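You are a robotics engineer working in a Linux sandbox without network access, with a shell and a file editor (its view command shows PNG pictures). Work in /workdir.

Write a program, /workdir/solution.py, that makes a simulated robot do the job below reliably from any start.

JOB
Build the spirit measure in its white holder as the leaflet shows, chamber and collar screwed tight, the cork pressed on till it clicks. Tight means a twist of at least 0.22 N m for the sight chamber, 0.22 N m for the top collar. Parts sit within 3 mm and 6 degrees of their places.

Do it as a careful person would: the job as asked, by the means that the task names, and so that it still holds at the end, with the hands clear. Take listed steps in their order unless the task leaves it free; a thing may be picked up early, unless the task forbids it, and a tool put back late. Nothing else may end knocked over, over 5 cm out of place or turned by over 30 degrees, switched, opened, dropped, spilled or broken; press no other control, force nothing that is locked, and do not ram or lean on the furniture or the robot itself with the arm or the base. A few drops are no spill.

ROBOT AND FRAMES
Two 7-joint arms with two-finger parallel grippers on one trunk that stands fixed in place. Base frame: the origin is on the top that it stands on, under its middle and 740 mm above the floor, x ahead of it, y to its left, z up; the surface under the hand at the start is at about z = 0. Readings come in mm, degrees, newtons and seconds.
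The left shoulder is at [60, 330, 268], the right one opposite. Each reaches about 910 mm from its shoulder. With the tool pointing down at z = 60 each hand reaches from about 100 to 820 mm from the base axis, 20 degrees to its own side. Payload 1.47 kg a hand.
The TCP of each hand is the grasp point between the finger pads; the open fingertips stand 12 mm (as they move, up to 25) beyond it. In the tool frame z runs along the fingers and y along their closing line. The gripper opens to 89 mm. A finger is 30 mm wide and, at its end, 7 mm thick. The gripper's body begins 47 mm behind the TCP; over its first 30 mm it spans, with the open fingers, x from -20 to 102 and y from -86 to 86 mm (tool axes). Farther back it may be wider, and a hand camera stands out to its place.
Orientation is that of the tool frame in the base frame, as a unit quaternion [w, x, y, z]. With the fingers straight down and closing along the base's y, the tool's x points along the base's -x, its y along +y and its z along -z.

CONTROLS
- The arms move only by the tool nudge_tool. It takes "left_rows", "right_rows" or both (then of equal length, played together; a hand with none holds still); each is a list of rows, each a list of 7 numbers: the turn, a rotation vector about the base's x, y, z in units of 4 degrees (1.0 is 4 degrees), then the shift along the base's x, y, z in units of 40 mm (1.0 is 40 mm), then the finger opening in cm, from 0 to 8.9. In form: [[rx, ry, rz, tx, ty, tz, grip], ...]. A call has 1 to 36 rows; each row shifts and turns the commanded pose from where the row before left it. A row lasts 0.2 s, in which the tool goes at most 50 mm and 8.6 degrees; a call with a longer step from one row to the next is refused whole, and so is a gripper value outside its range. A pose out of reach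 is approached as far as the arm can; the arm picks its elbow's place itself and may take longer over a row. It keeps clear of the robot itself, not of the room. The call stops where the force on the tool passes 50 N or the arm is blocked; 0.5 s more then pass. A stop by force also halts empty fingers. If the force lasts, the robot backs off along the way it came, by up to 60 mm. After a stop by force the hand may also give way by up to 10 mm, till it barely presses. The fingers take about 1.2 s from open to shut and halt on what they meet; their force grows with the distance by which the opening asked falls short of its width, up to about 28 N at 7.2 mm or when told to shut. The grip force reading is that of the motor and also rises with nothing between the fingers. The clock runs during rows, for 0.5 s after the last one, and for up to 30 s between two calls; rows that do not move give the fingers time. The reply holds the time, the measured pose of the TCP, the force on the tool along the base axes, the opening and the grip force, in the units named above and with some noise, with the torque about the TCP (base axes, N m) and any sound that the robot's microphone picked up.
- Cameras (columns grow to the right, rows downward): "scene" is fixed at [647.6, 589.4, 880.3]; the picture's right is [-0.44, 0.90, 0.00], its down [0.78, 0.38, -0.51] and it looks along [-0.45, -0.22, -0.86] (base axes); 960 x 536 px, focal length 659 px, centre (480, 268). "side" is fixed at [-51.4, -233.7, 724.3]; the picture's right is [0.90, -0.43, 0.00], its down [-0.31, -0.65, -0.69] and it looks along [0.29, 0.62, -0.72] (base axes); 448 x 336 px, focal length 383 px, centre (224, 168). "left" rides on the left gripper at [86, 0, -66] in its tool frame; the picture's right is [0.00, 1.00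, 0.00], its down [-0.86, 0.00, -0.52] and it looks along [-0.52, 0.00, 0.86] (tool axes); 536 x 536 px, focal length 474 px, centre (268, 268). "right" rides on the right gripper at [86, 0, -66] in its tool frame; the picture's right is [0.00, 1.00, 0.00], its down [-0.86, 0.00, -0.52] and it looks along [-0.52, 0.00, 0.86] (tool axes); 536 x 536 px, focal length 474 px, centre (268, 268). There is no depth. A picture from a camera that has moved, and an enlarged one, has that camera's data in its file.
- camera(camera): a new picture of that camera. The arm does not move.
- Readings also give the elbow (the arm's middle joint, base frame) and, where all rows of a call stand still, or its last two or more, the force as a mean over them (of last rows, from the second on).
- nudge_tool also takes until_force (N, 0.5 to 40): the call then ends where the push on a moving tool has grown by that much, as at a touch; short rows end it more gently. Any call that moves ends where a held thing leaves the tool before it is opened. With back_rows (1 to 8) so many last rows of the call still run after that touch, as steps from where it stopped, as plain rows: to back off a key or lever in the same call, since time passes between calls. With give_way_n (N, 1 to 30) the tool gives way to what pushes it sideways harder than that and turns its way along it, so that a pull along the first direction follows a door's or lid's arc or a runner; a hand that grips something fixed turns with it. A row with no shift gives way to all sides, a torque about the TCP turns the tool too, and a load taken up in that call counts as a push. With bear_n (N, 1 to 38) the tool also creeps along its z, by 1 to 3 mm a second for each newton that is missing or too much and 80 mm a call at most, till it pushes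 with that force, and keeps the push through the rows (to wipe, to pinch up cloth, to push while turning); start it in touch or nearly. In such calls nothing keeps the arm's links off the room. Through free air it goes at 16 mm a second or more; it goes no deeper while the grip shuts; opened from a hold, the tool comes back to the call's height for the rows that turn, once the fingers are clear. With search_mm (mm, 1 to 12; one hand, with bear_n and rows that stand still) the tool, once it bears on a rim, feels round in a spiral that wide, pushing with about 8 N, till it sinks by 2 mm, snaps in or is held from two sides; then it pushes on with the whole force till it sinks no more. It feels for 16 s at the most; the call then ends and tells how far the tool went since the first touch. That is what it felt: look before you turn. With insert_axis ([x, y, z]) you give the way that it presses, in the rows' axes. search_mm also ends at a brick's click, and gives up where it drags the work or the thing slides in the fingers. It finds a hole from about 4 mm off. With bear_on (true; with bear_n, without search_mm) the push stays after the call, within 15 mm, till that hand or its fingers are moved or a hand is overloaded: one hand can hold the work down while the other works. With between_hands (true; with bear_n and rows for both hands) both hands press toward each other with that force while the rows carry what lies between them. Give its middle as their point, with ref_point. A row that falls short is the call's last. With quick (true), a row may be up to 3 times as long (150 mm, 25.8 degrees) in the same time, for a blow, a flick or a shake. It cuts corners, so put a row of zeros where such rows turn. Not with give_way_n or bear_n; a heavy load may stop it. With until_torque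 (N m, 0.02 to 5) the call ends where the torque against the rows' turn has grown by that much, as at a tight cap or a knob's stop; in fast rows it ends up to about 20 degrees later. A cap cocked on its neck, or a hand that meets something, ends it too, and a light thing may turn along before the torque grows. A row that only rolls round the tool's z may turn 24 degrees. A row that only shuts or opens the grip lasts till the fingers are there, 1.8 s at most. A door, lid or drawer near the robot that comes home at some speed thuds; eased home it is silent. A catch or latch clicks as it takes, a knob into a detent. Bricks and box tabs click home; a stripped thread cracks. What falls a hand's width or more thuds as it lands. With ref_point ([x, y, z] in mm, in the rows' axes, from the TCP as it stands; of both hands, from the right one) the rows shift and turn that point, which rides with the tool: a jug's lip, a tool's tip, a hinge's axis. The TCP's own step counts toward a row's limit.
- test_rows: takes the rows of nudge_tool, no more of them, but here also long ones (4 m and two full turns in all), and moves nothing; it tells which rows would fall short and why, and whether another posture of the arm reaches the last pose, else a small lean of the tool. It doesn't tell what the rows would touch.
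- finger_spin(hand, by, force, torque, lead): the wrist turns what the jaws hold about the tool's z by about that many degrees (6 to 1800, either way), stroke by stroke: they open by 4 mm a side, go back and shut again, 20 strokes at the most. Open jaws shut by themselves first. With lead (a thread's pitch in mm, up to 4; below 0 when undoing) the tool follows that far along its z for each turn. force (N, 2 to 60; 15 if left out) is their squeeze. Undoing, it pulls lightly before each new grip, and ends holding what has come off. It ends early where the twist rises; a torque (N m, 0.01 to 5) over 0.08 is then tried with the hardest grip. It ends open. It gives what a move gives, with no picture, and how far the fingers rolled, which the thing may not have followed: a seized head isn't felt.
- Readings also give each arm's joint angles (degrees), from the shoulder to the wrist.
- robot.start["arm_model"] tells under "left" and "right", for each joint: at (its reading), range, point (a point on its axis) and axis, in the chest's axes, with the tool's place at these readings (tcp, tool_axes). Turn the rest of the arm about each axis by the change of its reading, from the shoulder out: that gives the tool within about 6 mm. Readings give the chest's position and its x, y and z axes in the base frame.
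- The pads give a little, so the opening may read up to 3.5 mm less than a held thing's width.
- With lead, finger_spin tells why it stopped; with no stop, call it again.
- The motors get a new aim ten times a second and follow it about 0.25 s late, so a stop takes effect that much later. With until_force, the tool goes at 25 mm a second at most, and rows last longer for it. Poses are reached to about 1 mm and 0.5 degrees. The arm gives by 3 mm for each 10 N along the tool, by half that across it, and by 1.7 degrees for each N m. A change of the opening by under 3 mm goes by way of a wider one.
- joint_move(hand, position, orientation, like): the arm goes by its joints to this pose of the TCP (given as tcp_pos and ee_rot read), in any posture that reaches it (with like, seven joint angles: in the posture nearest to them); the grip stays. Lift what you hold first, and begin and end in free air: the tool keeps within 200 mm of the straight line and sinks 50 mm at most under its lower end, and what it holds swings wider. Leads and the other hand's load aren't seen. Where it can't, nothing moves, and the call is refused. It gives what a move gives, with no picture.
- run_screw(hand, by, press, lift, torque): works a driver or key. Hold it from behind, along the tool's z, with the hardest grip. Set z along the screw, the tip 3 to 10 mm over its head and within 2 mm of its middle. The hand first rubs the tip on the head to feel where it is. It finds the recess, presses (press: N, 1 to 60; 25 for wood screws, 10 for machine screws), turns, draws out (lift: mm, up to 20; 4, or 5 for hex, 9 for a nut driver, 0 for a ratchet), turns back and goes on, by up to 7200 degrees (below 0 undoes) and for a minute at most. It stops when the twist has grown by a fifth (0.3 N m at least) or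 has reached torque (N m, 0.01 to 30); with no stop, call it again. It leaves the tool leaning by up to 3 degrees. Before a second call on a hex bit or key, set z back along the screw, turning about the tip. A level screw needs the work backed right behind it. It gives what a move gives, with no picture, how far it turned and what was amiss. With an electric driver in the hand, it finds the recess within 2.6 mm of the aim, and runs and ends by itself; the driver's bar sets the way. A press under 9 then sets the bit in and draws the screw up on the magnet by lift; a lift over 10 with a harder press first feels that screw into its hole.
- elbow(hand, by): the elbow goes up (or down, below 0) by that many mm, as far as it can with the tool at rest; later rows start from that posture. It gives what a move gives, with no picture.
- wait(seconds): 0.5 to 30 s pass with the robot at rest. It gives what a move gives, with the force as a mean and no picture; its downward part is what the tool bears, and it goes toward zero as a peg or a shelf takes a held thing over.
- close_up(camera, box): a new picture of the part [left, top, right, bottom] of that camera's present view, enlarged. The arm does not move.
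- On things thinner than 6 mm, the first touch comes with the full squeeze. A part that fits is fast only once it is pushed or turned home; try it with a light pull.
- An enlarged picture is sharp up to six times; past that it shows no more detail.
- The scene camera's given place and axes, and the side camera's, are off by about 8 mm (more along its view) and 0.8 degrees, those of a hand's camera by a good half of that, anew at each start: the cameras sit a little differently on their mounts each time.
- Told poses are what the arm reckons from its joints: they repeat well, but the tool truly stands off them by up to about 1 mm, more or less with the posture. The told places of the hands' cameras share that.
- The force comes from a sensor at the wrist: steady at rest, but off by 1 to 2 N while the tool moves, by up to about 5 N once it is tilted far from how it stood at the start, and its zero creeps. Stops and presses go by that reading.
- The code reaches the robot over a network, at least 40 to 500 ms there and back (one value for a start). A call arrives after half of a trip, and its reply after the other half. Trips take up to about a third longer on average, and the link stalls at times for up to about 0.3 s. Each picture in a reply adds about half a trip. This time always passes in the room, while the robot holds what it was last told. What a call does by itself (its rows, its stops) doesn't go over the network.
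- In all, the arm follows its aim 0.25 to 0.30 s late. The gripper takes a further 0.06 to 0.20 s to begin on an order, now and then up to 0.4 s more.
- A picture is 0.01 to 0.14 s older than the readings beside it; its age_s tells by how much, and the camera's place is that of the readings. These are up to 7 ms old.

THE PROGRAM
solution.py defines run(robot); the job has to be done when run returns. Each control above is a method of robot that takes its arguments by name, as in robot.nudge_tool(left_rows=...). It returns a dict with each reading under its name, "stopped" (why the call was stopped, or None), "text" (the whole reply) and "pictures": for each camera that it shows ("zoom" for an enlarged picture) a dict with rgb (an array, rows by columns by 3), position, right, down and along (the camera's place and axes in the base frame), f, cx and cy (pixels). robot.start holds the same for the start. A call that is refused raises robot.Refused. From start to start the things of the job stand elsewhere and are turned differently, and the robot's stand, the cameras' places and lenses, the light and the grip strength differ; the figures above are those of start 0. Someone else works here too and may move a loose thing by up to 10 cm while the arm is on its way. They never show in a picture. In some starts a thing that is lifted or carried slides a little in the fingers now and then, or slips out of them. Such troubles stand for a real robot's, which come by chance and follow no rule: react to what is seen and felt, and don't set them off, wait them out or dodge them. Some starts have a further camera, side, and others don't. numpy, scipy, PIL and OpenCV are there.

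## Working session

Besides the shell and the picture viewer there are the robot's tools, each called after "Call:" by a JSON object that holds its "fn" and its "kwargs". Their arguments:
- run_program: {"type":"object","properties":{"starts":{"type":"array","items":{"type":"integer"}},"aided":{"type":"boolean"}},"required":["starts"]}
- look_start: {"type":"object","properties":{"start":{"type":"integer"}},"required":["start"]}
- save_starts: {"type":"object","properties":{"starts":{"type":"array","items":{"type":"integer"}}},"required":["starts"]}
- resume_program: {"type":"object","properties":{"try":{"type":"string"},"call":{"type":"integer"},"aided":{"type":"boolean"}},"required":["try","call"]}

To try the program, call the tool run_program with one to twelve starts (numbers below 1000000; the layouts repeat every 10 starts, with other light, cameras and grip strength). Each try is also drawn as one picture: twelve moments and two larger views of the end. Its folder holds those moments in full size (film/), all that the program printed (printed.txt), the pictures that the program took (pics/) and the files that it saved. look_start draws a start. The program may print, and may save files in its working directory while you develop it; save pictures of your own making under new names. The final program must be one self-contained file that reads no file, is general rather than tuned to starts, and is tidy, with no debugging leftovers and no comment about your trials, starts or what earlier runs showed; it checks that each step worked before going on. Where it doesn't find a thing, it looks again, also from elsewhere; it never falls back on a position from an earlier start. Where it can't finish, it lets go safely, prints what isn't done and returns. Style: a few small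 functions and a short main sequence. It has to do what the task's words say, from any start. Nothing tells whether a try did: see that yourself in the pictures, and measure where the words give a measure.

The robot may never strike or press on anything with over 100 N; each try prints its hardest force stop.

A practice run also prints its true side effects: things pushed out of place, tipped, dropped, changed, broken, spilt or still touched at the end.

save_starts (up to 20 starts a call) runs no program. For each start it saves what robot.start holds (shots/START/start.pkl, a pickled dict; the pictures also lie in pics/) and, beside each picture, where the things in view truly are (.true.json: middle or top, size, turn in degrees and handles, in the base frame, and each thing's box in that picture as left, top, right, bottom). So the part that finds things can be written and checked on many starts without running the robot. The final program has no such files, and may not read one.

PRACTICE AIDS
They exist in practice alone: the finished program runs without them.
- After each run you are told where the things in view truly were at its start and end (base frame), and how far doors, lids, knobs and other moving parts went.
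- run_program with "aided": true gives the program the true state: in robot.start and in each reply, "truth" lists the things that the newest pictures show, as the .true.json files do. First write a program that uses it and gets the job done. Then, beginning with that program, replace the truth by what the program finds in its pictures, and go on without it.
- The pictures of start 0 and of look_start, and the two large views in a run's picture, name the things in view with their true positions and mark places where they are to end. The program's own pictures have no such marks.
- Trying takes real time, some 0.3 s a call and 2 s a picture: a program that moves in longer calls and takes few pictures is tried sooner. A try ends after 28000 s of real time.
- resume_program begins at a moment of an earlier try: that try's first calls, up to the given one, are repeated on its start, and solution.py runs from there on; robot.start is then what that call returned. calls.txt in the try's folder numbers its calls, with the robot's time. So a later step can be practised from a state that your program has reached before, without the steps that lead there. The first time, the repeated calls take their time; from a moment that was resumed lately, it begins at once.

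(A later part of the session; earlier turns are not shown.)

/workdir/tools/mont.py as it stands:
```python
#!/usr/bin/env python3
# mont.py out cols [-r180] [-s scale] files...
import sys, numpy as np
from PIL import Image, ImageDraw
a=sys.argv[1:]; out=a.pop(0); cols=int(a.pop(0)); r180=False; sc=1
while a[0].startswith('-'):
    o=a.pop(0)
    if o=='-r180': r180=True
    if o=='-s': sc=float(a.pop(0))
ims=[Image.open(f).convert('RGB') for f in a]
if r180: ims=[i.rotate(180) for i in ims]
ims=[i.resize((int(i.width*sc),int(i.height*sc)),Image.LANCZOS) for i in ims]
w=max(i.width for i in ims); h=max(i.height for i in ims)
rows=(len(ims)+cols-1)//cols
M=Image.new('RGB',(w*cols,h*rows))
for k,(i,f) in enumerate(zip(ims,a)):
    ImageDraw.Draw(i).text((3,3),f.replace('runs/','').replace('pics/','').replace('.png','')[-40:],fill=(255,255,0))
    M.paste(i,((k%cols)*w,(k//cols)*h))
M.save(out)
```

Call:
{"fn": "run_program", "kwargs": {"starts": [1], "aided": true}}

```text
start 1: the program ran to its end; ended at 207 s after 131 calls; force stops 0; side effects: sight chamber is still touched; picture: runs/009_start1/film.png
truly, at the start (base frame, mm): valve body middle [99.0, 578.0, 30.0], turned -36.0 degrees; valve spring middle [357.0, 609.0, 13.0], turned -84.0 degrees; plunger middle [362.0, 548.0, 25.0], turned 141.0 degrees; chamber seal middle [214.0, 677.0, 21.0], turned 0.0 degrees; chamber seal middle [214.0, 597.0, 21.0], turned 0.0 degrees; size ring middle [192.0, 466.0, 6.0], turned 9.0 degrees; sight chamber middle [308.0, 305.0, 34.0], turned -45.0 degrees; top collar middle [228.0, 280.0, 27.0], turned 27.0 degrees; bottle cork middle [336.0, 214.0, 13.0], turned -36.0 degrees; shaker leaflet middle [559.0, -130.0, 133.0], turned -90.0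 degrees; shaker mat middle [255.0, 85.0, 3.0], turned -90.0 degrees; drying board middle [254.0, 637.0, 16.0], turned -90.0 degrees; small shaker middle [250.0, -103.0, 68.0], turned -90.0 degrees; linen organiser middle [152.0, 960.0, 18.0], turned -180.0 degrees; divider middle [380.0, 795.0, 34.0], turned 180.0 degrees; measure leaflet middle [522.0, 441.0, 133.0], turned -94.0 degrees
truly, at the end (base frame, mm): valve body middle [311.0, 451.0, 36.0], turned -91.0 degrees; valve spring middle [304.0, 451.0, 65.0], turned -97.0 degrees; plunger middle [303.0, 452.0, 83.0], turned 129.0 degrees; chamber seal middle [214.0, 677.0, 21.0], turned 0.0 degrees; chamber seal middle [214.0, 598.0, 21.0], turned -2.0 degrees; size ring middle [192.0, 466.0, 6.0], turned 9.0 degrees; sight chamber middle [304.0, 451.0, 95.0], turned -14.0 degrees; top collar middle [228.0, 280.0, 27.0], turned 27.0 degrees; bottle cork middle [336.0, 214.0, 13.0], turned -36.0 degrees; measure leaflet middle [522.0, 441.0, 133.0], turned -94.0 degrees; drying board middle [254.0, 637.0, 16.0], turned -90.0 degrees; divider middle [380.0, 795.0, 34.0], turned 180.0 degrees; divider rest middle [380.0, 795.0, 10.0], turned 180.0 degrees; shaker mat middle [255.0, 85.0, 3.0], turned -90.0 degrees; grip block middle [335.0, -330.0, 61.0], turned -90.0 degrees; mixing ball middle [335.0, -408.0, 26.0], turned 0.0 degrees
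] rot [ 0.04  0.05 -0.12] aim err [-0.19 -0.32 -0.53]
FIT sight chamber held v44 match 0.64 p=[308.32 305.34  73.49] moved=[0.15 0.02 0.43] lean=0.2 yaw=0.0
   in tool [ 0.38  0.09 52.51]
  193.5 joint_move {} p=[304.8 450.3 202.3] lean=0.3 yaw=-45 gap=37.6 g=21.6 F=[-0.2  0.  -0.4] T=[-0.01 -0.03 -0.01] q=[-26. -40.   0. 155.   0.  64. 109.] like [-26. -40.  -0. 156.  -0.  64. 109.]  
   pic at [243.7 510.4 267.4] minus tcp-derived [ 0.11 -0.62 -0.62] rot [ 0.09 -0.12 -0.11] aim err [0.22 0.63 0.32]
FIT sight chamber held v45 match 0.63 p=[304.99 450.72 149.81] moved=[0.16 0.07 0.02] lean=0.0 yaw=30.1
   in tool [ 0.32  0.25 52.49]
   pic at [243.7 510.5 267.4] minus tcp-derived [ 0.11 -0.52 -0.62] rot [ 0.09 -0.12 -0.11] aim err [0.22 0.63 0.32]
FIT stack v46 match 0.57 p=[304.59 451.03   6.77] moved=[-0.3   0.93 -0.23] lean=0.4 yaw=1.1
  196.9 nudge_tool {} p=[303.9 451.  165.7] lean=0.3 yaw=-45 gap=37.6 g=21.8 F=[-0.4  0.4 -0.1] T=[-0.06 -0.07 -0.01]   
  200.7 nudge_tool {'until_force': 4} p=[304.4 450.9 125.2] lean=0.3 yaw=-45 gap=37.6 g=22.2 F=[-0.4  0.2 -0.4] T=[-0.03 -0.06 -0.01]   
  201.8 nudge_tool {'until_force': 4} p=[304.5 450.9 124.3] lean=0.4 yaw=-45 gap=37.6 g=21.3 F=[-0.5  0.  -0.3] T=[ 0.   -0.09 -0.01]   
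   foot at [304.82 451.37  71.81]
  205.4 nudge_tool {'until_force': 4} p=[304.4 450.7 114.9] lean=0.3 yaw=-45 gap=37.6 g=21.3 F=[-0.7  0.1  0.2] T=[-0.04 -0.07 -0.02]  stopped in row 13 (left hand): the force on the tool changed by as much as was asked; the commanded pose now lies on the row's line, as far along as the tool got stopped in row 13 (left hand): the force on the tool changed by as much as was asked; the commanded pose now lies on the row's line, as far along as the tool got
   foot at [304.59 451.12  62.41]
   pic at [243.2 511.1 180.3] minus tcp-derived [-0.06 -0.3  -0.4 ] rot [ 0.11 -0.07 -0.01] aim err [0. 0. 0.]
TRUTH [('valve body', [311.0, 451.0, 36.0], [78.0, 51.0, 60.0], 0, -91.0), ('valve spring', [304.0, 451.0, 65.0], [16.0, 15.0, 26.0], 0, -97.0), ('plunger', [303.0, 452.0, 83.0], [18.0, 18.0, 50.0], 0, 129.0), ('chamber seal', [214.0, 677.0, 21.0], [39.0, 39.0, 6.0], 0, 0.0), ('chamber seal', [214.0, 598.0, 21.0], [39.0, 39.0, 6.0], 0, -2.0), ('size ring', [192.0, 466.0, 6.0], [44.0, 44.0, 11.0], 0, 9.0), ('sight chamber', [304.0, 451.0, 95.0], [38.0, 38.0, 68.0], 0, -14.0), ('top collar', [228.0, 280.0, 27.0], [40.0, 40.0, 54.0], 0, 27.0), ('bottle cork', [336.0, 214.0, 13.0], [26.0, 26.0, 26.0], 0, -36.0)]
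```

```bash
cd /workdir; cut -c1-260 runs/009_start1/printed.txt | sed 's/nudge_tool/nt/; s/joint_move {}/jm/; s/minus tcp-derived/d/' | head -150
```

```text
  2.2 jm p=[ 516.3 -285.7  347.2] lean=0.9 yaw=-90 gap=88.8 g=0.0 F=[ 0.2 -0.2  0.1] T=[0.02 0.03 0.  ] q=[ 12.  -4.  -6. 102.  -1.  82. -84.] like [  4.  -4.   2. 102.  -1.  82. -84.]  
  5.2 jm p=[ 330.1 -519.7  399.6] lean=0.2 yaw=-180 gap=88.8 g=0.1 F=[-0.1  0.1  0. ] T=[-0.01 -0.01  0.  ] q=[-33. -27.  -1. 114.  -1.  92. -34.] like [-35. -27.  -0. 114.  -0.  93. -35.]  
  6.7 wait {'seconds': 0.5} p=[ 330.1 -519.7  399.6] lean=0.2 yaw=-180 gap=88.8 g=0.1 F=[-0.2 -0.1  0. ] T=[ 0.01 -0.04  0.  ]   
  9.8 jm p=[250.9 609.2 191.6] lean=0.1 yaw=-135 gap=88.8 g=0.1 F=[0.  0.2 0.4] T=[-0.03  0.    0.  ] q=[-56. -23.   0. 146.   0.  57. -11.] like [-55. -23.  -0. 146.   0.  57. -11.]  
  12.9 jm p=[304.8 432.6 115.2] lean=0.2 yaw=90 gap=88.8 g=0.0 F=[-0.3  0.2  0. ] T=[-0.04 -0.04  0.  ] q=[ -21.  -32.   -2.  166.   -1.   46. -112.] like [ -23.  -32.    0.  166.    0.   46. -113.]  
   pic at [305.7 346.3 181.2] d [ 0.58 -0.32 -0.02] rot [0.15 0.03 0.14] aim err [-0.2  -0.2  -0.12]
  15.5 jm p=[318.6 426.2 132.7] lean=0.1 yaw=120 gap=88.8 g=0.0 F=[0.1 0.1 0. ] T=[-0.03  0.02  0.  ] q=[-20. -32.   0. 163.  -0.  49. -80.] like [-21. -32.   1. 163.   1.  49. -81.]  
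   pic at [362.2 350.5 198.2] d [ 0.38 -0.95 -0.06] rot [ 0.19  0.06 -0.07] aim err [-0.16  0.03  0.25]
  19.1 jm p=[319.6 458.8 115.3] lean=0.2 yaw=-150 gap=88.8 g=0.0 F=[-0.2  0.  -0.2] T=[ 0.01 -0.03  0.  ] q=[-27. -26.   1. 162.   1.  44.   3.] like [-28. -26.   1. 162.   1.  44.   3.]  
   pic at [395.3 501.5 181. ] d [ 0.94  0.02 -0.19] rot [ 0.14  0.   -0.16] aim err [-0.3   0.2  -0.02]
  23.1 jm p=[309.6 443.2 173.2] lean=20.2 yaw=-60 gap=88.8 g=0.0 F=[-0.2  0.2  0.2] T=[-0.06 -0.02  0.  ] q=[-22. -32.  12. 156. -15.  63. 115.] like [-22. -32.  11. 156. -15.  63. 115.]  
   pic at [281.  493.5 264.6] d [ 0.14 -0.01 -0.23] rot [-0.02 -0.03 -0.05] aim err [ 0.43  0.43 -0.54]
FIT holder v1 match 0.70 p=[304.64 450.47   0.92] moved=[-0.36  0.47  0.92] lean=0.0 yaw=0.2
FIT holder v5 match 0.70 p=[304.65 450.45   1.23] moved=[ 0.01 -0.02  0.31] lean=0.0 yaw=0.2
mount [-1.92  2.39  1.46 -0.19 -0.38  0.03]
  27.5 wait {'seconds': 0.5} p=[309.5 443.2 173. ] lean=20.2 yaw=-60 gap=88.8 g=0.0 F=[-0.2  0.   0.2] T=[-0.02 -0.02 -0.02]   
   pic at [281.  493.5 264.6] d [ 0.22 -0.03 -0.02] rot [ 0.05 -0.1  -0.02] aim err [ 0.33  0.43 -0.74]
  29.5 wait {'seconds': 0.5} p=[309.5 443.2 173.1] lean=20.2 yaw=-60 gap=88.8 g=0.0 F=[-0.4  0.   0. ] T=[-0.02 -0.04 -0.01]   
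   pic at [281.  493.5 264.6] d [ 0.22 -0.03 -0.12] rot [ 0.05 -0.09 -0.02] aim err [ 0.33  0.43 -0.64]
  31.6 wait {'seconds': 0.5} p=[309.5 443.2 173.1] lean=20.2 yaw=-60 gap=88.8 g=0.2 F=[-0.2  0.   0.3] T=[-0.03 -0.02 -0.02]   
   pic at [281.  493.5 264.6] d [ 0.22 -0.03 -0.12] rot [ 0.05 -0.09 -0.02] aim err [ 0.33  0.43 -0.64]
  34.0 nt {} p=[309.4 443.2 173.5] lean=20.2 yaw=-60 gap=46.8 g=0.0 F=[-0.2 -0.1  0.1] T=[-0.01 -0.01 -0.01]   
  36.6 jm p=[211.7 538.4 158.2] lean=10.3 yaw=-23 gap=46.8 g=0.1 F=[0.  0.2 0. ] T=[-0.04  0.01  0.  ] q=[-52. -37.   6. 161.  -7.  59. 114.] like [-52. -37.   6. 161.  -7.  59. 114.]  
  38.3 jm p=[ 95.  572.9 145.7] lean=0.3 yaw=15 gap=46.8 g=0.1 F=[-0.2  0.2 -0.2] T=[-0.04 -0.03  0.  ] q=[-82. -42.   0. 166.   0.  56. 113.] like [-82. -42.   0. 166.   0.  56. 113.]  
GRASP valve body (15, 0)
   pic at [ 11.5 550.3 211.8] d [-0.24 -0.35  0.34] rot [ 0.13  0.08 -0.13] aim err [ 0.   -0.4  -0.53]
FIT valve body hover v9 match 0.58 p=[ 95.12 573.21   0.42] moved=[ 0.12 -0.09  0.42] lean=0.0 yaw=54.2
  41.0 nt {} p=[ 94.9 573.   92.6] lean=0.0 yaw=15 gap=46.8 g=0.1 F=[-0.1  0.5 -0.1] T=[-0.05 -0.01  0.  ]   
   pic at [ 11.7 550.4 158.2] d [-0.03 -0.07 -0.18] rot [ 0.17 -0.11 -0.  ] aim err [-0.22 -0.21 -0.06]
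FIT valve body low v10 match 0.58 p=[ 94.86 573.16   0.98] moved=[-0.26 -0.06  0.56] lean=0.0 yaw=54.1
  44.2 nt {'until_force': 4} p=[ 95.  572.9  67.7] lean=0.0 yaw=15 gap=46.8 g=0.1 F=[ 0.   0.3 -0.3] T=[-0.05  0.    0.  ]   
  46.3 nt {} p=[ 95.  572.9  67.8] lean=0.0 yaw=15 gap=28.4 g=21.6 F=[ 0.   0.3 -0.1] T=[-0.06 -0.02 -0.01]   
  47.8 nt {} p=[ 94.7 572.9  79.5] lean=0.0 yaw=15 gap=28.4 g=21.3 F=[-0.3  0.  -1.3] T=[-0.01 -0.04 -0.01]   
  49.3 nt {} p=[ 94.7 572.7 139.2] lean=0.0 yaw=15 gap=28.4 g=21.5 F=[-0.3  0.3 -1.1] T=[-0.06 -0.04 -0.01]   
   pic at [ 11.8 550.  205.7] d [ 0.28 -0.18  0.73] rot [ 0.17 -0.11 -0.01] aim err [-0.16 -0.46 -0.02]
FIT valve body held v12 match 0.72 p=[ 94.58 573.05  72.91] moved=[-0.05  0.36  0.52] lean=0.2 yaw=54.1
   in tool [ 0.02  0.36 66.29]
  51.8 jm p=[212.2 539.6 133.5] lean=0.3 yaw=-12 gap=28.4 g=21.7 F=[ 0.   0.3 -0.8] T=[-0.04 -0.01  0.  ] q=[-55. -36.   1. 165.   1.  51. 114.] like [-54. -37.   0. 165.   0.  51. 114.]  
  53.5 jm p=[305.3 449.5 126.6] lean=0.4 yaw=-39 gap=28.4 g=22.1 F=[-0.2  0.6 -1.1] T=[-0.09 -0.04 -0.01] q=[-28. -32.   2. 164.   1.  48. 114.] like [-27. -32.   1. 164.   0.  48. 115.]  
   pic at [238.3 503.5 192.9] d [-0.09  0.41 -0.06] rot [-0.04 -0.09  0.11] aim err [ 0.64 -0.41  0.18]
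FIT valve body held v13 match 0.69 p=[305.11 450.31  60.44] moved=[-0.29  0.05  0.13] lean=0.2 yaw=0.2
   in tool [ 0.28  0.22 66.16]
   pic at [238.3 503.5 192.9] d [-0.09  0.41 -0.06] rot [-0.04 -0.08  0.11] aim err [ 0.64 -0.41  0.18]
FIT stack v14 match 0.68 p=[305.08 450.03   0.7 ] moved=[ 0.43 -0.42 -0.53] lean=0.0 yaw=0.1
  57.1 nt {} p=[304.8 449.3  89.9] lean=0.3 yaw=-39 gap=28.4 g=21.6 F=[-0.1  0.1 -1. ] T=[-0.01 -0.01  0.  ]   
  61.7 nt {'until_force': 4} p=[305.7 449.6  73.8] lean=0.3 yaw=-39 gap=28.4 g=21.3 F=[-0.1  0.4  0. ] T=[-0.06 -0.02  0.  ]  stopped in row 19 (left hand): the force on the tool changed by as much as was asked; the commanded pose now lies on the row's
   foot at [305.59 450.24   7.64]
  63.2 nt {} p=[305.7 449.6  73.8] lean=0.3 yaw=-39 gap=46.8 g=0.0 F=[ 0.   0.1 -0.3] T=[-0.03 -0.01  0.  ]   
  64.9 nt {} p=[304.9 449.1 143.8] lean=0.4 yaw=-39 gap=46.8 g=0.1 F=[-0.5  0.2 -0.4] T=[-0.02 -0.08  0.  ]   
   pic at [237.8 502.6 209.5] d [-0.12 -0.12 -0.57] rot [-0.05 -0.01  0.02] aim err [-0.8 -0.5  0. ]
FIT valve body placed v15 match 0.63 p=[305.23 450.23   7.03] moved=[-0.36 -0.01 -0.61] lean=0.4 yaw=0.4
  67.5 nt {} p=[304.9 449.2 143.5] lean=0.3 yaw=-39 gap=34.0 g=0.1 F=[-0.2  0.2 -0.1] T=[-0.05 -0.03  0.  ]   
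  70.2 jm p=[357.7 609.1 122.1] lean=0.2 yaw=-30 gap=34.0 g=0.1 F=[ 0.  -0.1  0.1] T=[ 0.01 -0.01 -0.01] q=[-36.  -2.  -7. 139.  -0.  44. 107.] like [-39.  -3.  -4. 139.  -0.  44. 107.]  
GRASP spring (330, 0)
   pic at [282.9 652.  187.1] d [-0.32 -0.22 -0.93] rot [ 0.11 -0.05  0.02] aim err [0.7  0.1  0.61]
FIT spring hover v16 match 0.49 p=[358.09 609.45  -1.23] moved=[ 1.09  0.45 -1.23] lean=0.0 yaw=0.0
  72.8 nt {} p=[358.1 609.5  57.9] lean=0.2 yaw=-30 gap=34.0 g=0.1 F=[-0.1  0.3 -0.2] T=[-0.04 -0.03 -0.01]   
   pic at [283.5 652.3 122.6] d [-0.16 -0.37 -1.24] rot [ 0.09 -0.03  0.01] aim err [0.01 0.05 0.64]
FIT spring low v17 match 0.43 p=[357.49 609.69  -0.17] moved=[-0.6   0.24  1.06] lean=0.0 yaw=-0.0
  75.3 nt {'until_force': 4} p=[357.  610.2  41.1] lean=0.2 yaw=-30 gap=34.0 g=0.2 F=[ 0.2  0.3 -0.5] T=[-0.03  0.01 -0.01]   
  77.3 nt {} p=[357.1 610.5  41.1] lean=0.2 yaw=-30 gap=15.6 g=10.9 F=[-0.3  0.3  0.2] T=[-0.04 -0.04 -0.01]   
  78.9 nt {} p=[357.8 610.2  53. ] lean=0.2 yaw=-30 gap=15.6 g=10.9 F=[ 0.   0.1 -0.5] T=[-0.02  0.   -0.01]   
  80.4 nt {} p=[356.9 609.7 112.8] lean=0.2 yaw=-30 gap=15.6 g=11.2 F=[-0.2  0.3 -0.7] T=[-0.06 -0.02  0.01]   
   pic at [283.2 653.1 179.5] d [0.79 0.3  0.78] rot [ 0.11 -0.06  0.04] aim err [-0.59  0.01 -0.52]
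FIT spring held v19 match 0.45 p=[359.11 608.93  70.81] moved=[ 1.56 -0.4  -0.72] lean=3.2 yaw=0.0
   in tool [-2.25  0.6  41.99]
  83.2 jm p=[305.3 449.  149.6] lean=3.4 yaw=-45 gap=15.6 g=10.8 F=[0.1 0.1 0.1] T=[-0.02  0.01 -0.01] q=[-26. -33.   3. 160.  -2.  55. 112.] like [-28. -33.   4. 160.  -1.  54. 111.]  
   pic at [248.3 507.6 220.2] d [ 0.52  0.24 -0.38] rot [ 0.15 -0.12  0.05] aim err [-0.46 -0.47  0.53]
FIT spring held v20 match 0.46 p=[305.27 449.39 107.62] moved=[-0.02  0.08  0.08] lean=0.3 yaw=-15.2
   in tool [-2.17  0.65 41.92]
   pic at [248.3 507.6 220.2] d [ 0.52  0.24 -0.38] rot [ 0.15 -0.12  0.04] aim err [-0.46 -0.47  0.53]
FIT stack v21 match 0.60 p=[304.9  450.05   7.17] moved=[-0.33 -0.19  0.15] lean=0.4 yaw=1.1
  86.8 nt {} p=[304.4 449.8 112.8] lean=3.1 yaw=-45 gap=15.6 g=10.8 F=[-0.2 -0.1 -0.3] T=[ 0.01 -0.01 -0.01]   
  91.7 nt {'until_force': 4} p=[305.  449.9  93.7] lean=3.0 yaw=-45 gap=15.6 g=10.9 F=[0.5 0.  1.4] T=[-0.03 -0.05  0.  ]   
  92.9 nt {'until_force': 4} p=[305.3 449.8  93.6] lean=3.0 yaw=-45 gap=15.6 g=10.4 F=[0.5 0.3 2.3] T=[-0.08 -0.1   0.  ]   
   foot at [305.4  449.86  51.62]
  94.4 nt {} p=[304.7 449.5  92.1] lean=3.0 yaw=-45 gap=33.2 g=0.1 F=[-0.2  0.2  0. ] T=[-0.04 -0.03  0.  ]   
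  96.0 nt {} p=[304.1 449.6 162.3] lean=3.0 yaw=-45 gap=33.2 g=0.0 F=[ 0.1  0.2 -0.4] T=[-0.04  0.02  0.01]   
   pic at [246.9 508.6 232.6] d [ 0.5   0.03 -0.02] rot [-0.02 -0.02 -0.04] aim err [-0.74 -0.23 -0.16]
FIT spring placed v22 match 0.57 p=[303.63 450.    53.06] moved=[-1.77  0.14  1.44] lean=3.6 yaw=-14.9
  98.4 nt {} p=[304.2 449.7 162.4] lean=3.0 yaw=-45 gap=36.0 g=0.0 F=[-0.2  0.2 -0.3] T=[-0.04 -0.03  0.  ]   
  101.2 jm p=[361.4 547.6 126.2] lean=0.1 yaw=-45 gap=36.0 g=0.1 F=[-0.1  0.1 -0.2] T=[-0.02 -0.01 -0.02] q=[-36. -10.  -0. 146.  -0.  44.  99.] like [-37. -10.   1. 146.   0.  44.  99.]  
GRASP plunger (315, 0)
   pic at [301.5 608.6 192.4] d [0.81 0.18 0.11] rot [ 0.28 -0.14 -0.01] aim err [-0.6 -0.4 -0.3]
FIT plunger hover v23 match 0.73 p=[360.86 548.59   0.64] moved=[-1.14  0.59  0.64] lean=0.0 yaw=-0.0
  103.6 nt {} p=[360.5 548.3  83.5] lean=0.1 yaw=-45 gap=36.0 g=0.1 F=[-0.2  0.3  0.1] T=[-0.05 -0.01  0.  ]   
   pic at [300.2 609.1 148.9] d [ 0.37 -0.03 -0.72] rot [ 0.12 -0.16 -0.02] aim err [-0.36 -0.29  0.36]
FIT plunger low v24 match 0.40 p=[360.65 548.99   2.  ] moved=[-0.22  0.4   1.36] lean=0.0 yaw=0.0
  107.1 nt {'until_force': 4} p=[360.6 548.9  48.3] lean=0.1 yaw=-45 gap=36.0 g=0.0 F=[-0.2  0.2 -0.1] T=[-0.04 -0.03 -0.02]   
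  108.7 nt {} p=[360.6 548.9  48.6] lean=0.1 yaw=-45 gap=18.0 g=8.8 F=[0.1 0.3 0.1] T=[-0.06  0.01 -0.01]   
  110.2 nt {} p=[360.8 548.4  61. ] lean=0.1 yaw=-45 gap=18.0 g=8.6 F=[-0.1  0.  -0.3] T=[ 0.   -0.03 -0.01]   
  111.8 nt {} p=[361.  548.1 121.5] lean=0.1 yaw=-45 gap=18.0 g=9.0 F=[ 0.1  0.3 -0.1] T=[-0.04  0.    0.  ]   
   pic at [300.7 608.8 186.8] d [ 0.4  -0.11 -0.8 ] rot [ 0.08 -0.05 -0.07] aim err [ 0.35 -0.89  1.  ]
FIT plunger held v26 match 0.59 p=[362.33 547.42  73.73] moved=[ 1.35 -0.7  -1.17] lean=0.5 yaw=0.0
   in tool [-1.46  0.37 47.77]
  114.4 jm p=[303.7 450.1 166.5] lean=0.5 yaw=-60 gap=18.0 g=8.6 F=[ 0.2  0.6 -0.5] T=[-0.09  0.02 -0.01] q=[-25. -37.  -1. 160.  -1.  57.  95.] like [-25. -37.  -1. 160.  -1.  57.  95.]  
   pic at [260.9 524.1 233.2] d [ 0.18  0.24 -0.11] rot [0.08 0.   0.  ] aim err [-0.4  -0.5  -0.34]
FIT plunger held v27 match 0.58 p=[304.89 448.98 118.29] moved=[ 0.24 -0.44 -0.43] lean=0.5 yaw=-14.7
   in tool [-1.96  0.36 48.2 ]
   pic at [260.9 524.1 233.2] d [ 0.18  0.24 -0.12] rot [0.09 0.   0.  ] aim err [-0.4  -0.5  -0.34]
FIT stack v28 match 0.58 p=[304.76 450.37   7.  ] moved=[-0.14  0.32 -0.18] lean=0.4 yaw=1.2
  117.6 nt {} p=[304.  451.2 131.3] lean=1.1 yaw=-60 gap=18.0 g=8.5 F=[-0.1  0.1  0.2] T=[-0.02 -0.01 -0.01]   
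  124.0 nt {'until_force': 4} p=[304.  451.4 106.8] lean=1.1 yaw=-60 gap=18.0 g=8.5 F=[-0.2  0.3  0.4] T=[-0.06 -0.03  0.  ]  stopped in row 27 (left hand): the force on the tool changed by as much as was asked; the commanded pose now lies on the row's
   foot at [305.   450.72  58.57]
  125.6 nt {} p=[304.  451.4 106.7] lean=1.1 yaw=-60 gap=36.0 g=0.1 F=[-0.1  0.4 -0.1] T=[-0.06 -0.02 -0.01]   
  127.1 nt {} p=[303.5 450.9 176.9] lean=1.1 yaw=-60 gap=36.0 g=0.1 F=[-0.2  0.3 -0.1] T=[-0.04 -0.02  0.  ]   
   pic at [260.9 524.1 244. ] d [ 0.21 -0.07 -0.37] rot [-0.05  0.07 -0.01] aim err [-0.5 -0.5  0.1]
FIT plunger placed v29 match 0.72 p=[304.4  451.36  59.47] moved=[-0.6   0.64  0.89] lean=0.3 yaw=-14.7
  129.3 nt {} p=[303.4 451.  176.4] lean=1.1 yaw=-60 gap=57.2 g=0.1 F=[ 0.   0.3 -0.2] T=[-0.04  0.   -0.01]   
  132.2 jm p=[214.  597.1 122.9] lean=0.0 yaw=-15 gap=57.2 g=0.0 F=[0.1 0.4 0. ] T=[-0.05  0.02 -0.01] q=[-59. -22.  -1. 158.  -0.  45. 105.] like [-60. -23.  -0. 158.  -0.  45. 105.]  
GRASP lower seal (345, 0)
   pic at [130.9 619.2 188.4] d [ 0.09 -0.25 -0.32] rot [ 0.07 -0.15  0.05] aim err [ 0.    0.1  -0.07]
FIT lower seal hover v30 match 0.78 p=[213.53 597.37  18.75] moved=[-0.47  0.37  0.75] lean=0.0 yaw=-0.0
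  134.8 nt {} p=[213.5 596.9  55.3] lean=0.1 yaw=-15 gap=57.2 g=0.0 F=[-0.1  0.1 -0.2] T=[-0.03 -0.02 -0.02]   
   pic at [130.4 618.9 121.3] d [ 0.07 -0.34  0.15] rot [ 0.19 -0.14  0.06] aim err [-0.03 -0.47 -0.92]
FIT lower seal low v31 match 0.67 p=[213.7  597.45  18.47] moved=[ 0.17  0.08 -0.28] lean=0.0 yaw=0.0
  137.6 nt {'until_force': 4} p=[213.7 597.1  42.6] lean=0.1 yaw=-15 gap=57.2 g=0.1 F=[ 0.   0.5 -0.3] T=[-0.08  0.   -0.01]   
  139.3 nt {} p=[213.7 597.1  42.9] lean=0.1 yaw=-15 gap=36.4 g=0.5 F=[-0.2  0.4 -0.2] T=[-0.06 -0.02  0.  ]   
  140.9 nt {} p=[213.5 597.6  55. ] lean=0.1 yaw=-15 gap=36.0 g=0.1 F=[-0.2  0.2 -0.4] T=[-0.04 -0.03 -0.01]   
  142.4 nt {} p=[213.  597.  114.9] lean=0.2 yaw=-15 gap=36.0 g=0.0 F=[-0.1  0.4 -0.3] T=[-0.07 -0.03 -0.01]   
   pic at [130.  619.3 181.1] d [ 0.21 -0.03  0.4 ] rot [ 0.   -0.03  0.05] aim err [-0.7  -0.45 -0.54]
FIT lower seal held v33 match 0.10 p=[212.05 597.21  90.87] moved=[-0.87  0.14  0.4 ] lean=1.4 yaw=0.0
   in tool [ 1.02 -0.1  24.03]
  145.2 jm p=[306.1 448.3 174. ] lean=1.7 yaw=-45 gap=36.0 g=0.1 F=[-0.3  0.2  0.2] T=[-0.04 -0.05 -0.02] q=[-26. -37.   1. 159.  -1.  59. 111.] like [-25. -37.  -0. 159.  -2.  59. 111.]  
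   pic at [245.9 507.9 241.5] d [-0.11  0.35 -0.55] rot [-0.21 -0.1   0.08] aim err [ 0.1  -0.59  0.54]
FIT lower seal held v34 match 0.06 p=[306.2  448.65 148.21] moved=[ 1.19 -0.95 -1.8 ] lean=2.2 yaw=-29.9
   in tool [-0.55  0.06 25.79]
   pic at [245.9 507.9 241.4] d [-0.13  0.35 -0.67] rot [-0.2  -0.1   0.06] aim err [ 0.1  -0.59  0.54]
FIT stack v35 match 0.65 p=[304.89 450.09   7.  ] moved=[ 0.13 -0.28  0.  ] lean=0.4 yaw=1.0
  148.5 nt {} p=[305.2 448.6 138.7] lean=3.8 yaw=-45 gap=36.0 g=0.0 F=[-0.2  0.   0.2] T=[ 0.01 -0.05  0.  ]   
  156.7 nt {'until_force': 4} p=[305.3 448.9 103.5] lean=3.8 yaw=-45 gap=36.0 g=0.1 F=[ 0.1  0.4 -0.2] T=[-0.06  0.01 -0.01]   
  160.4 nt {'until_force': 4} p=[305.7 448.9  89.3] lean=3.8 yaw=-45 gap=36.0 g=0.0 F=[0.  0.1 0.1] T=[-0.03  0.01  0.  ]   
   foot at [304.99 449.86  63.54]
   pic at [248.  505.9 160.6] d [ 0.22 -0.11 -0.37] rot [ 0.13 -0.07 -0.04] aim err [ 0.13 -0.21 -0.19]
  163.3 nt {'until_force': 4} p=[305.8 448.8  83.8] lean=3.8 yaw=-45 gap=36.0 g=0.0 F=[0.1 0.3 0. ] T=[-0.05  0.01 -0.02]   
   foot at [305.09 449.76  58.04]
   pic at [248.1 505.9 155.2] d [ 0.22 -0.05 -0.23] rot [ 0.12 -0.08 -0.05] aim err [ 0.23 -0.31 -0.15]
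  166.2 nt {'until_force': 4} p=[305.7 448.9  77.8] lean=3.8 yaw=-45 gap=36.0 g=0.0 F=[-0.2  0.3  0.1] T=[-0.05 -0.04 -0.01]   
   foot at [304.99 449.86  52.04]
   pic at [247.9 506.1 149. ] d [ 0.13  0.09 -0.45] rot [ 0.14 -0.09 -0.04] aim err [ 0.13 -0.21 -0.12]
  169.0 nt {'until_force': 4} p=[305.3 448.9  72.3] lean=3.8 yaw=-45 gap=36.0 g=0.0 F=[0.1 0.2 0.1] T=[-0.05  0.01  0.01]   
   foot at [304.59 449.86  46.54]
   pic at [247.8 505.7 143.6] d [ 0.39 -0.33 -0.38] rot [ 0.12 -0.04 -0.03] aim err [-0.27 -0.21 -0.58]
  171.1 nt {} p=[305.5 449.   72.4] lean=3.8 yaw=-45 gap=57.2 g=0.1 F=[-0.2  0.1 -0.1] T=[-0.03 -0.03  0.  ]   
  172.6 nt {} p=[305.5 448.5 143.5] lean=3.9 yaw=-45 gap=57.2 g=0.0 F=[0.  0.1 0.2] T=[-0.01 -0.02  0.  ]   
   pic at [247.6 505.8 214.6] d [ 0.04  0.15 -0.52] rot [-0.05  0.09  0.11] aim err [-0.07 -0.61  0.62]
FIT lower seal placed v40 match 0.37 p=[307.09 449.38  40.56] moved=[ 2.5  -0.49 -5.98] lean=6.4 yaw=-29.8
TRUTH [('valve body', [312.0, 450.0, 36.0], [78.0, 51.0, 60.0], 0, -90.0), ('valve spring', [305.0, 450.0, 65.0], [16.0, 15.0, 26.0], 0, -98.0), ('plunger', [305.0, 451.0, 83.0], [18.0, 18.0, 50.0], 0, 127.0), ('chamber seal', [214.0, 677.0, 21.0], [39.0, 39.0
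  175.8 nt {} p=[305.4 448.6 143. ] lean=3.9 yaw=-45 gap=56.0 g=0.1 F=[-0.4  0.2  0.1] T=[-0.04 -0.07  0.  ]   
  178.9 jm p=[307.5 304.7 133.6] lean=0.4 yaw=-75 gap=56.0 g=0.0 F=[0.1 0.4 0.3] T=[-0.07  0.02  0.  ] q=[  6. -40.   0. 167.  -0.  52. 111.] like [  6. -39.  -0. 167.  -0.  52. 111.]  
```

```bash
cd /workdir; python tools/mont.py pics/a.png 4 runs/009_start1/v0{16,17,19,22,23,24,26,29,30,31,33,47}.jpg
```

```text
(no output)
```

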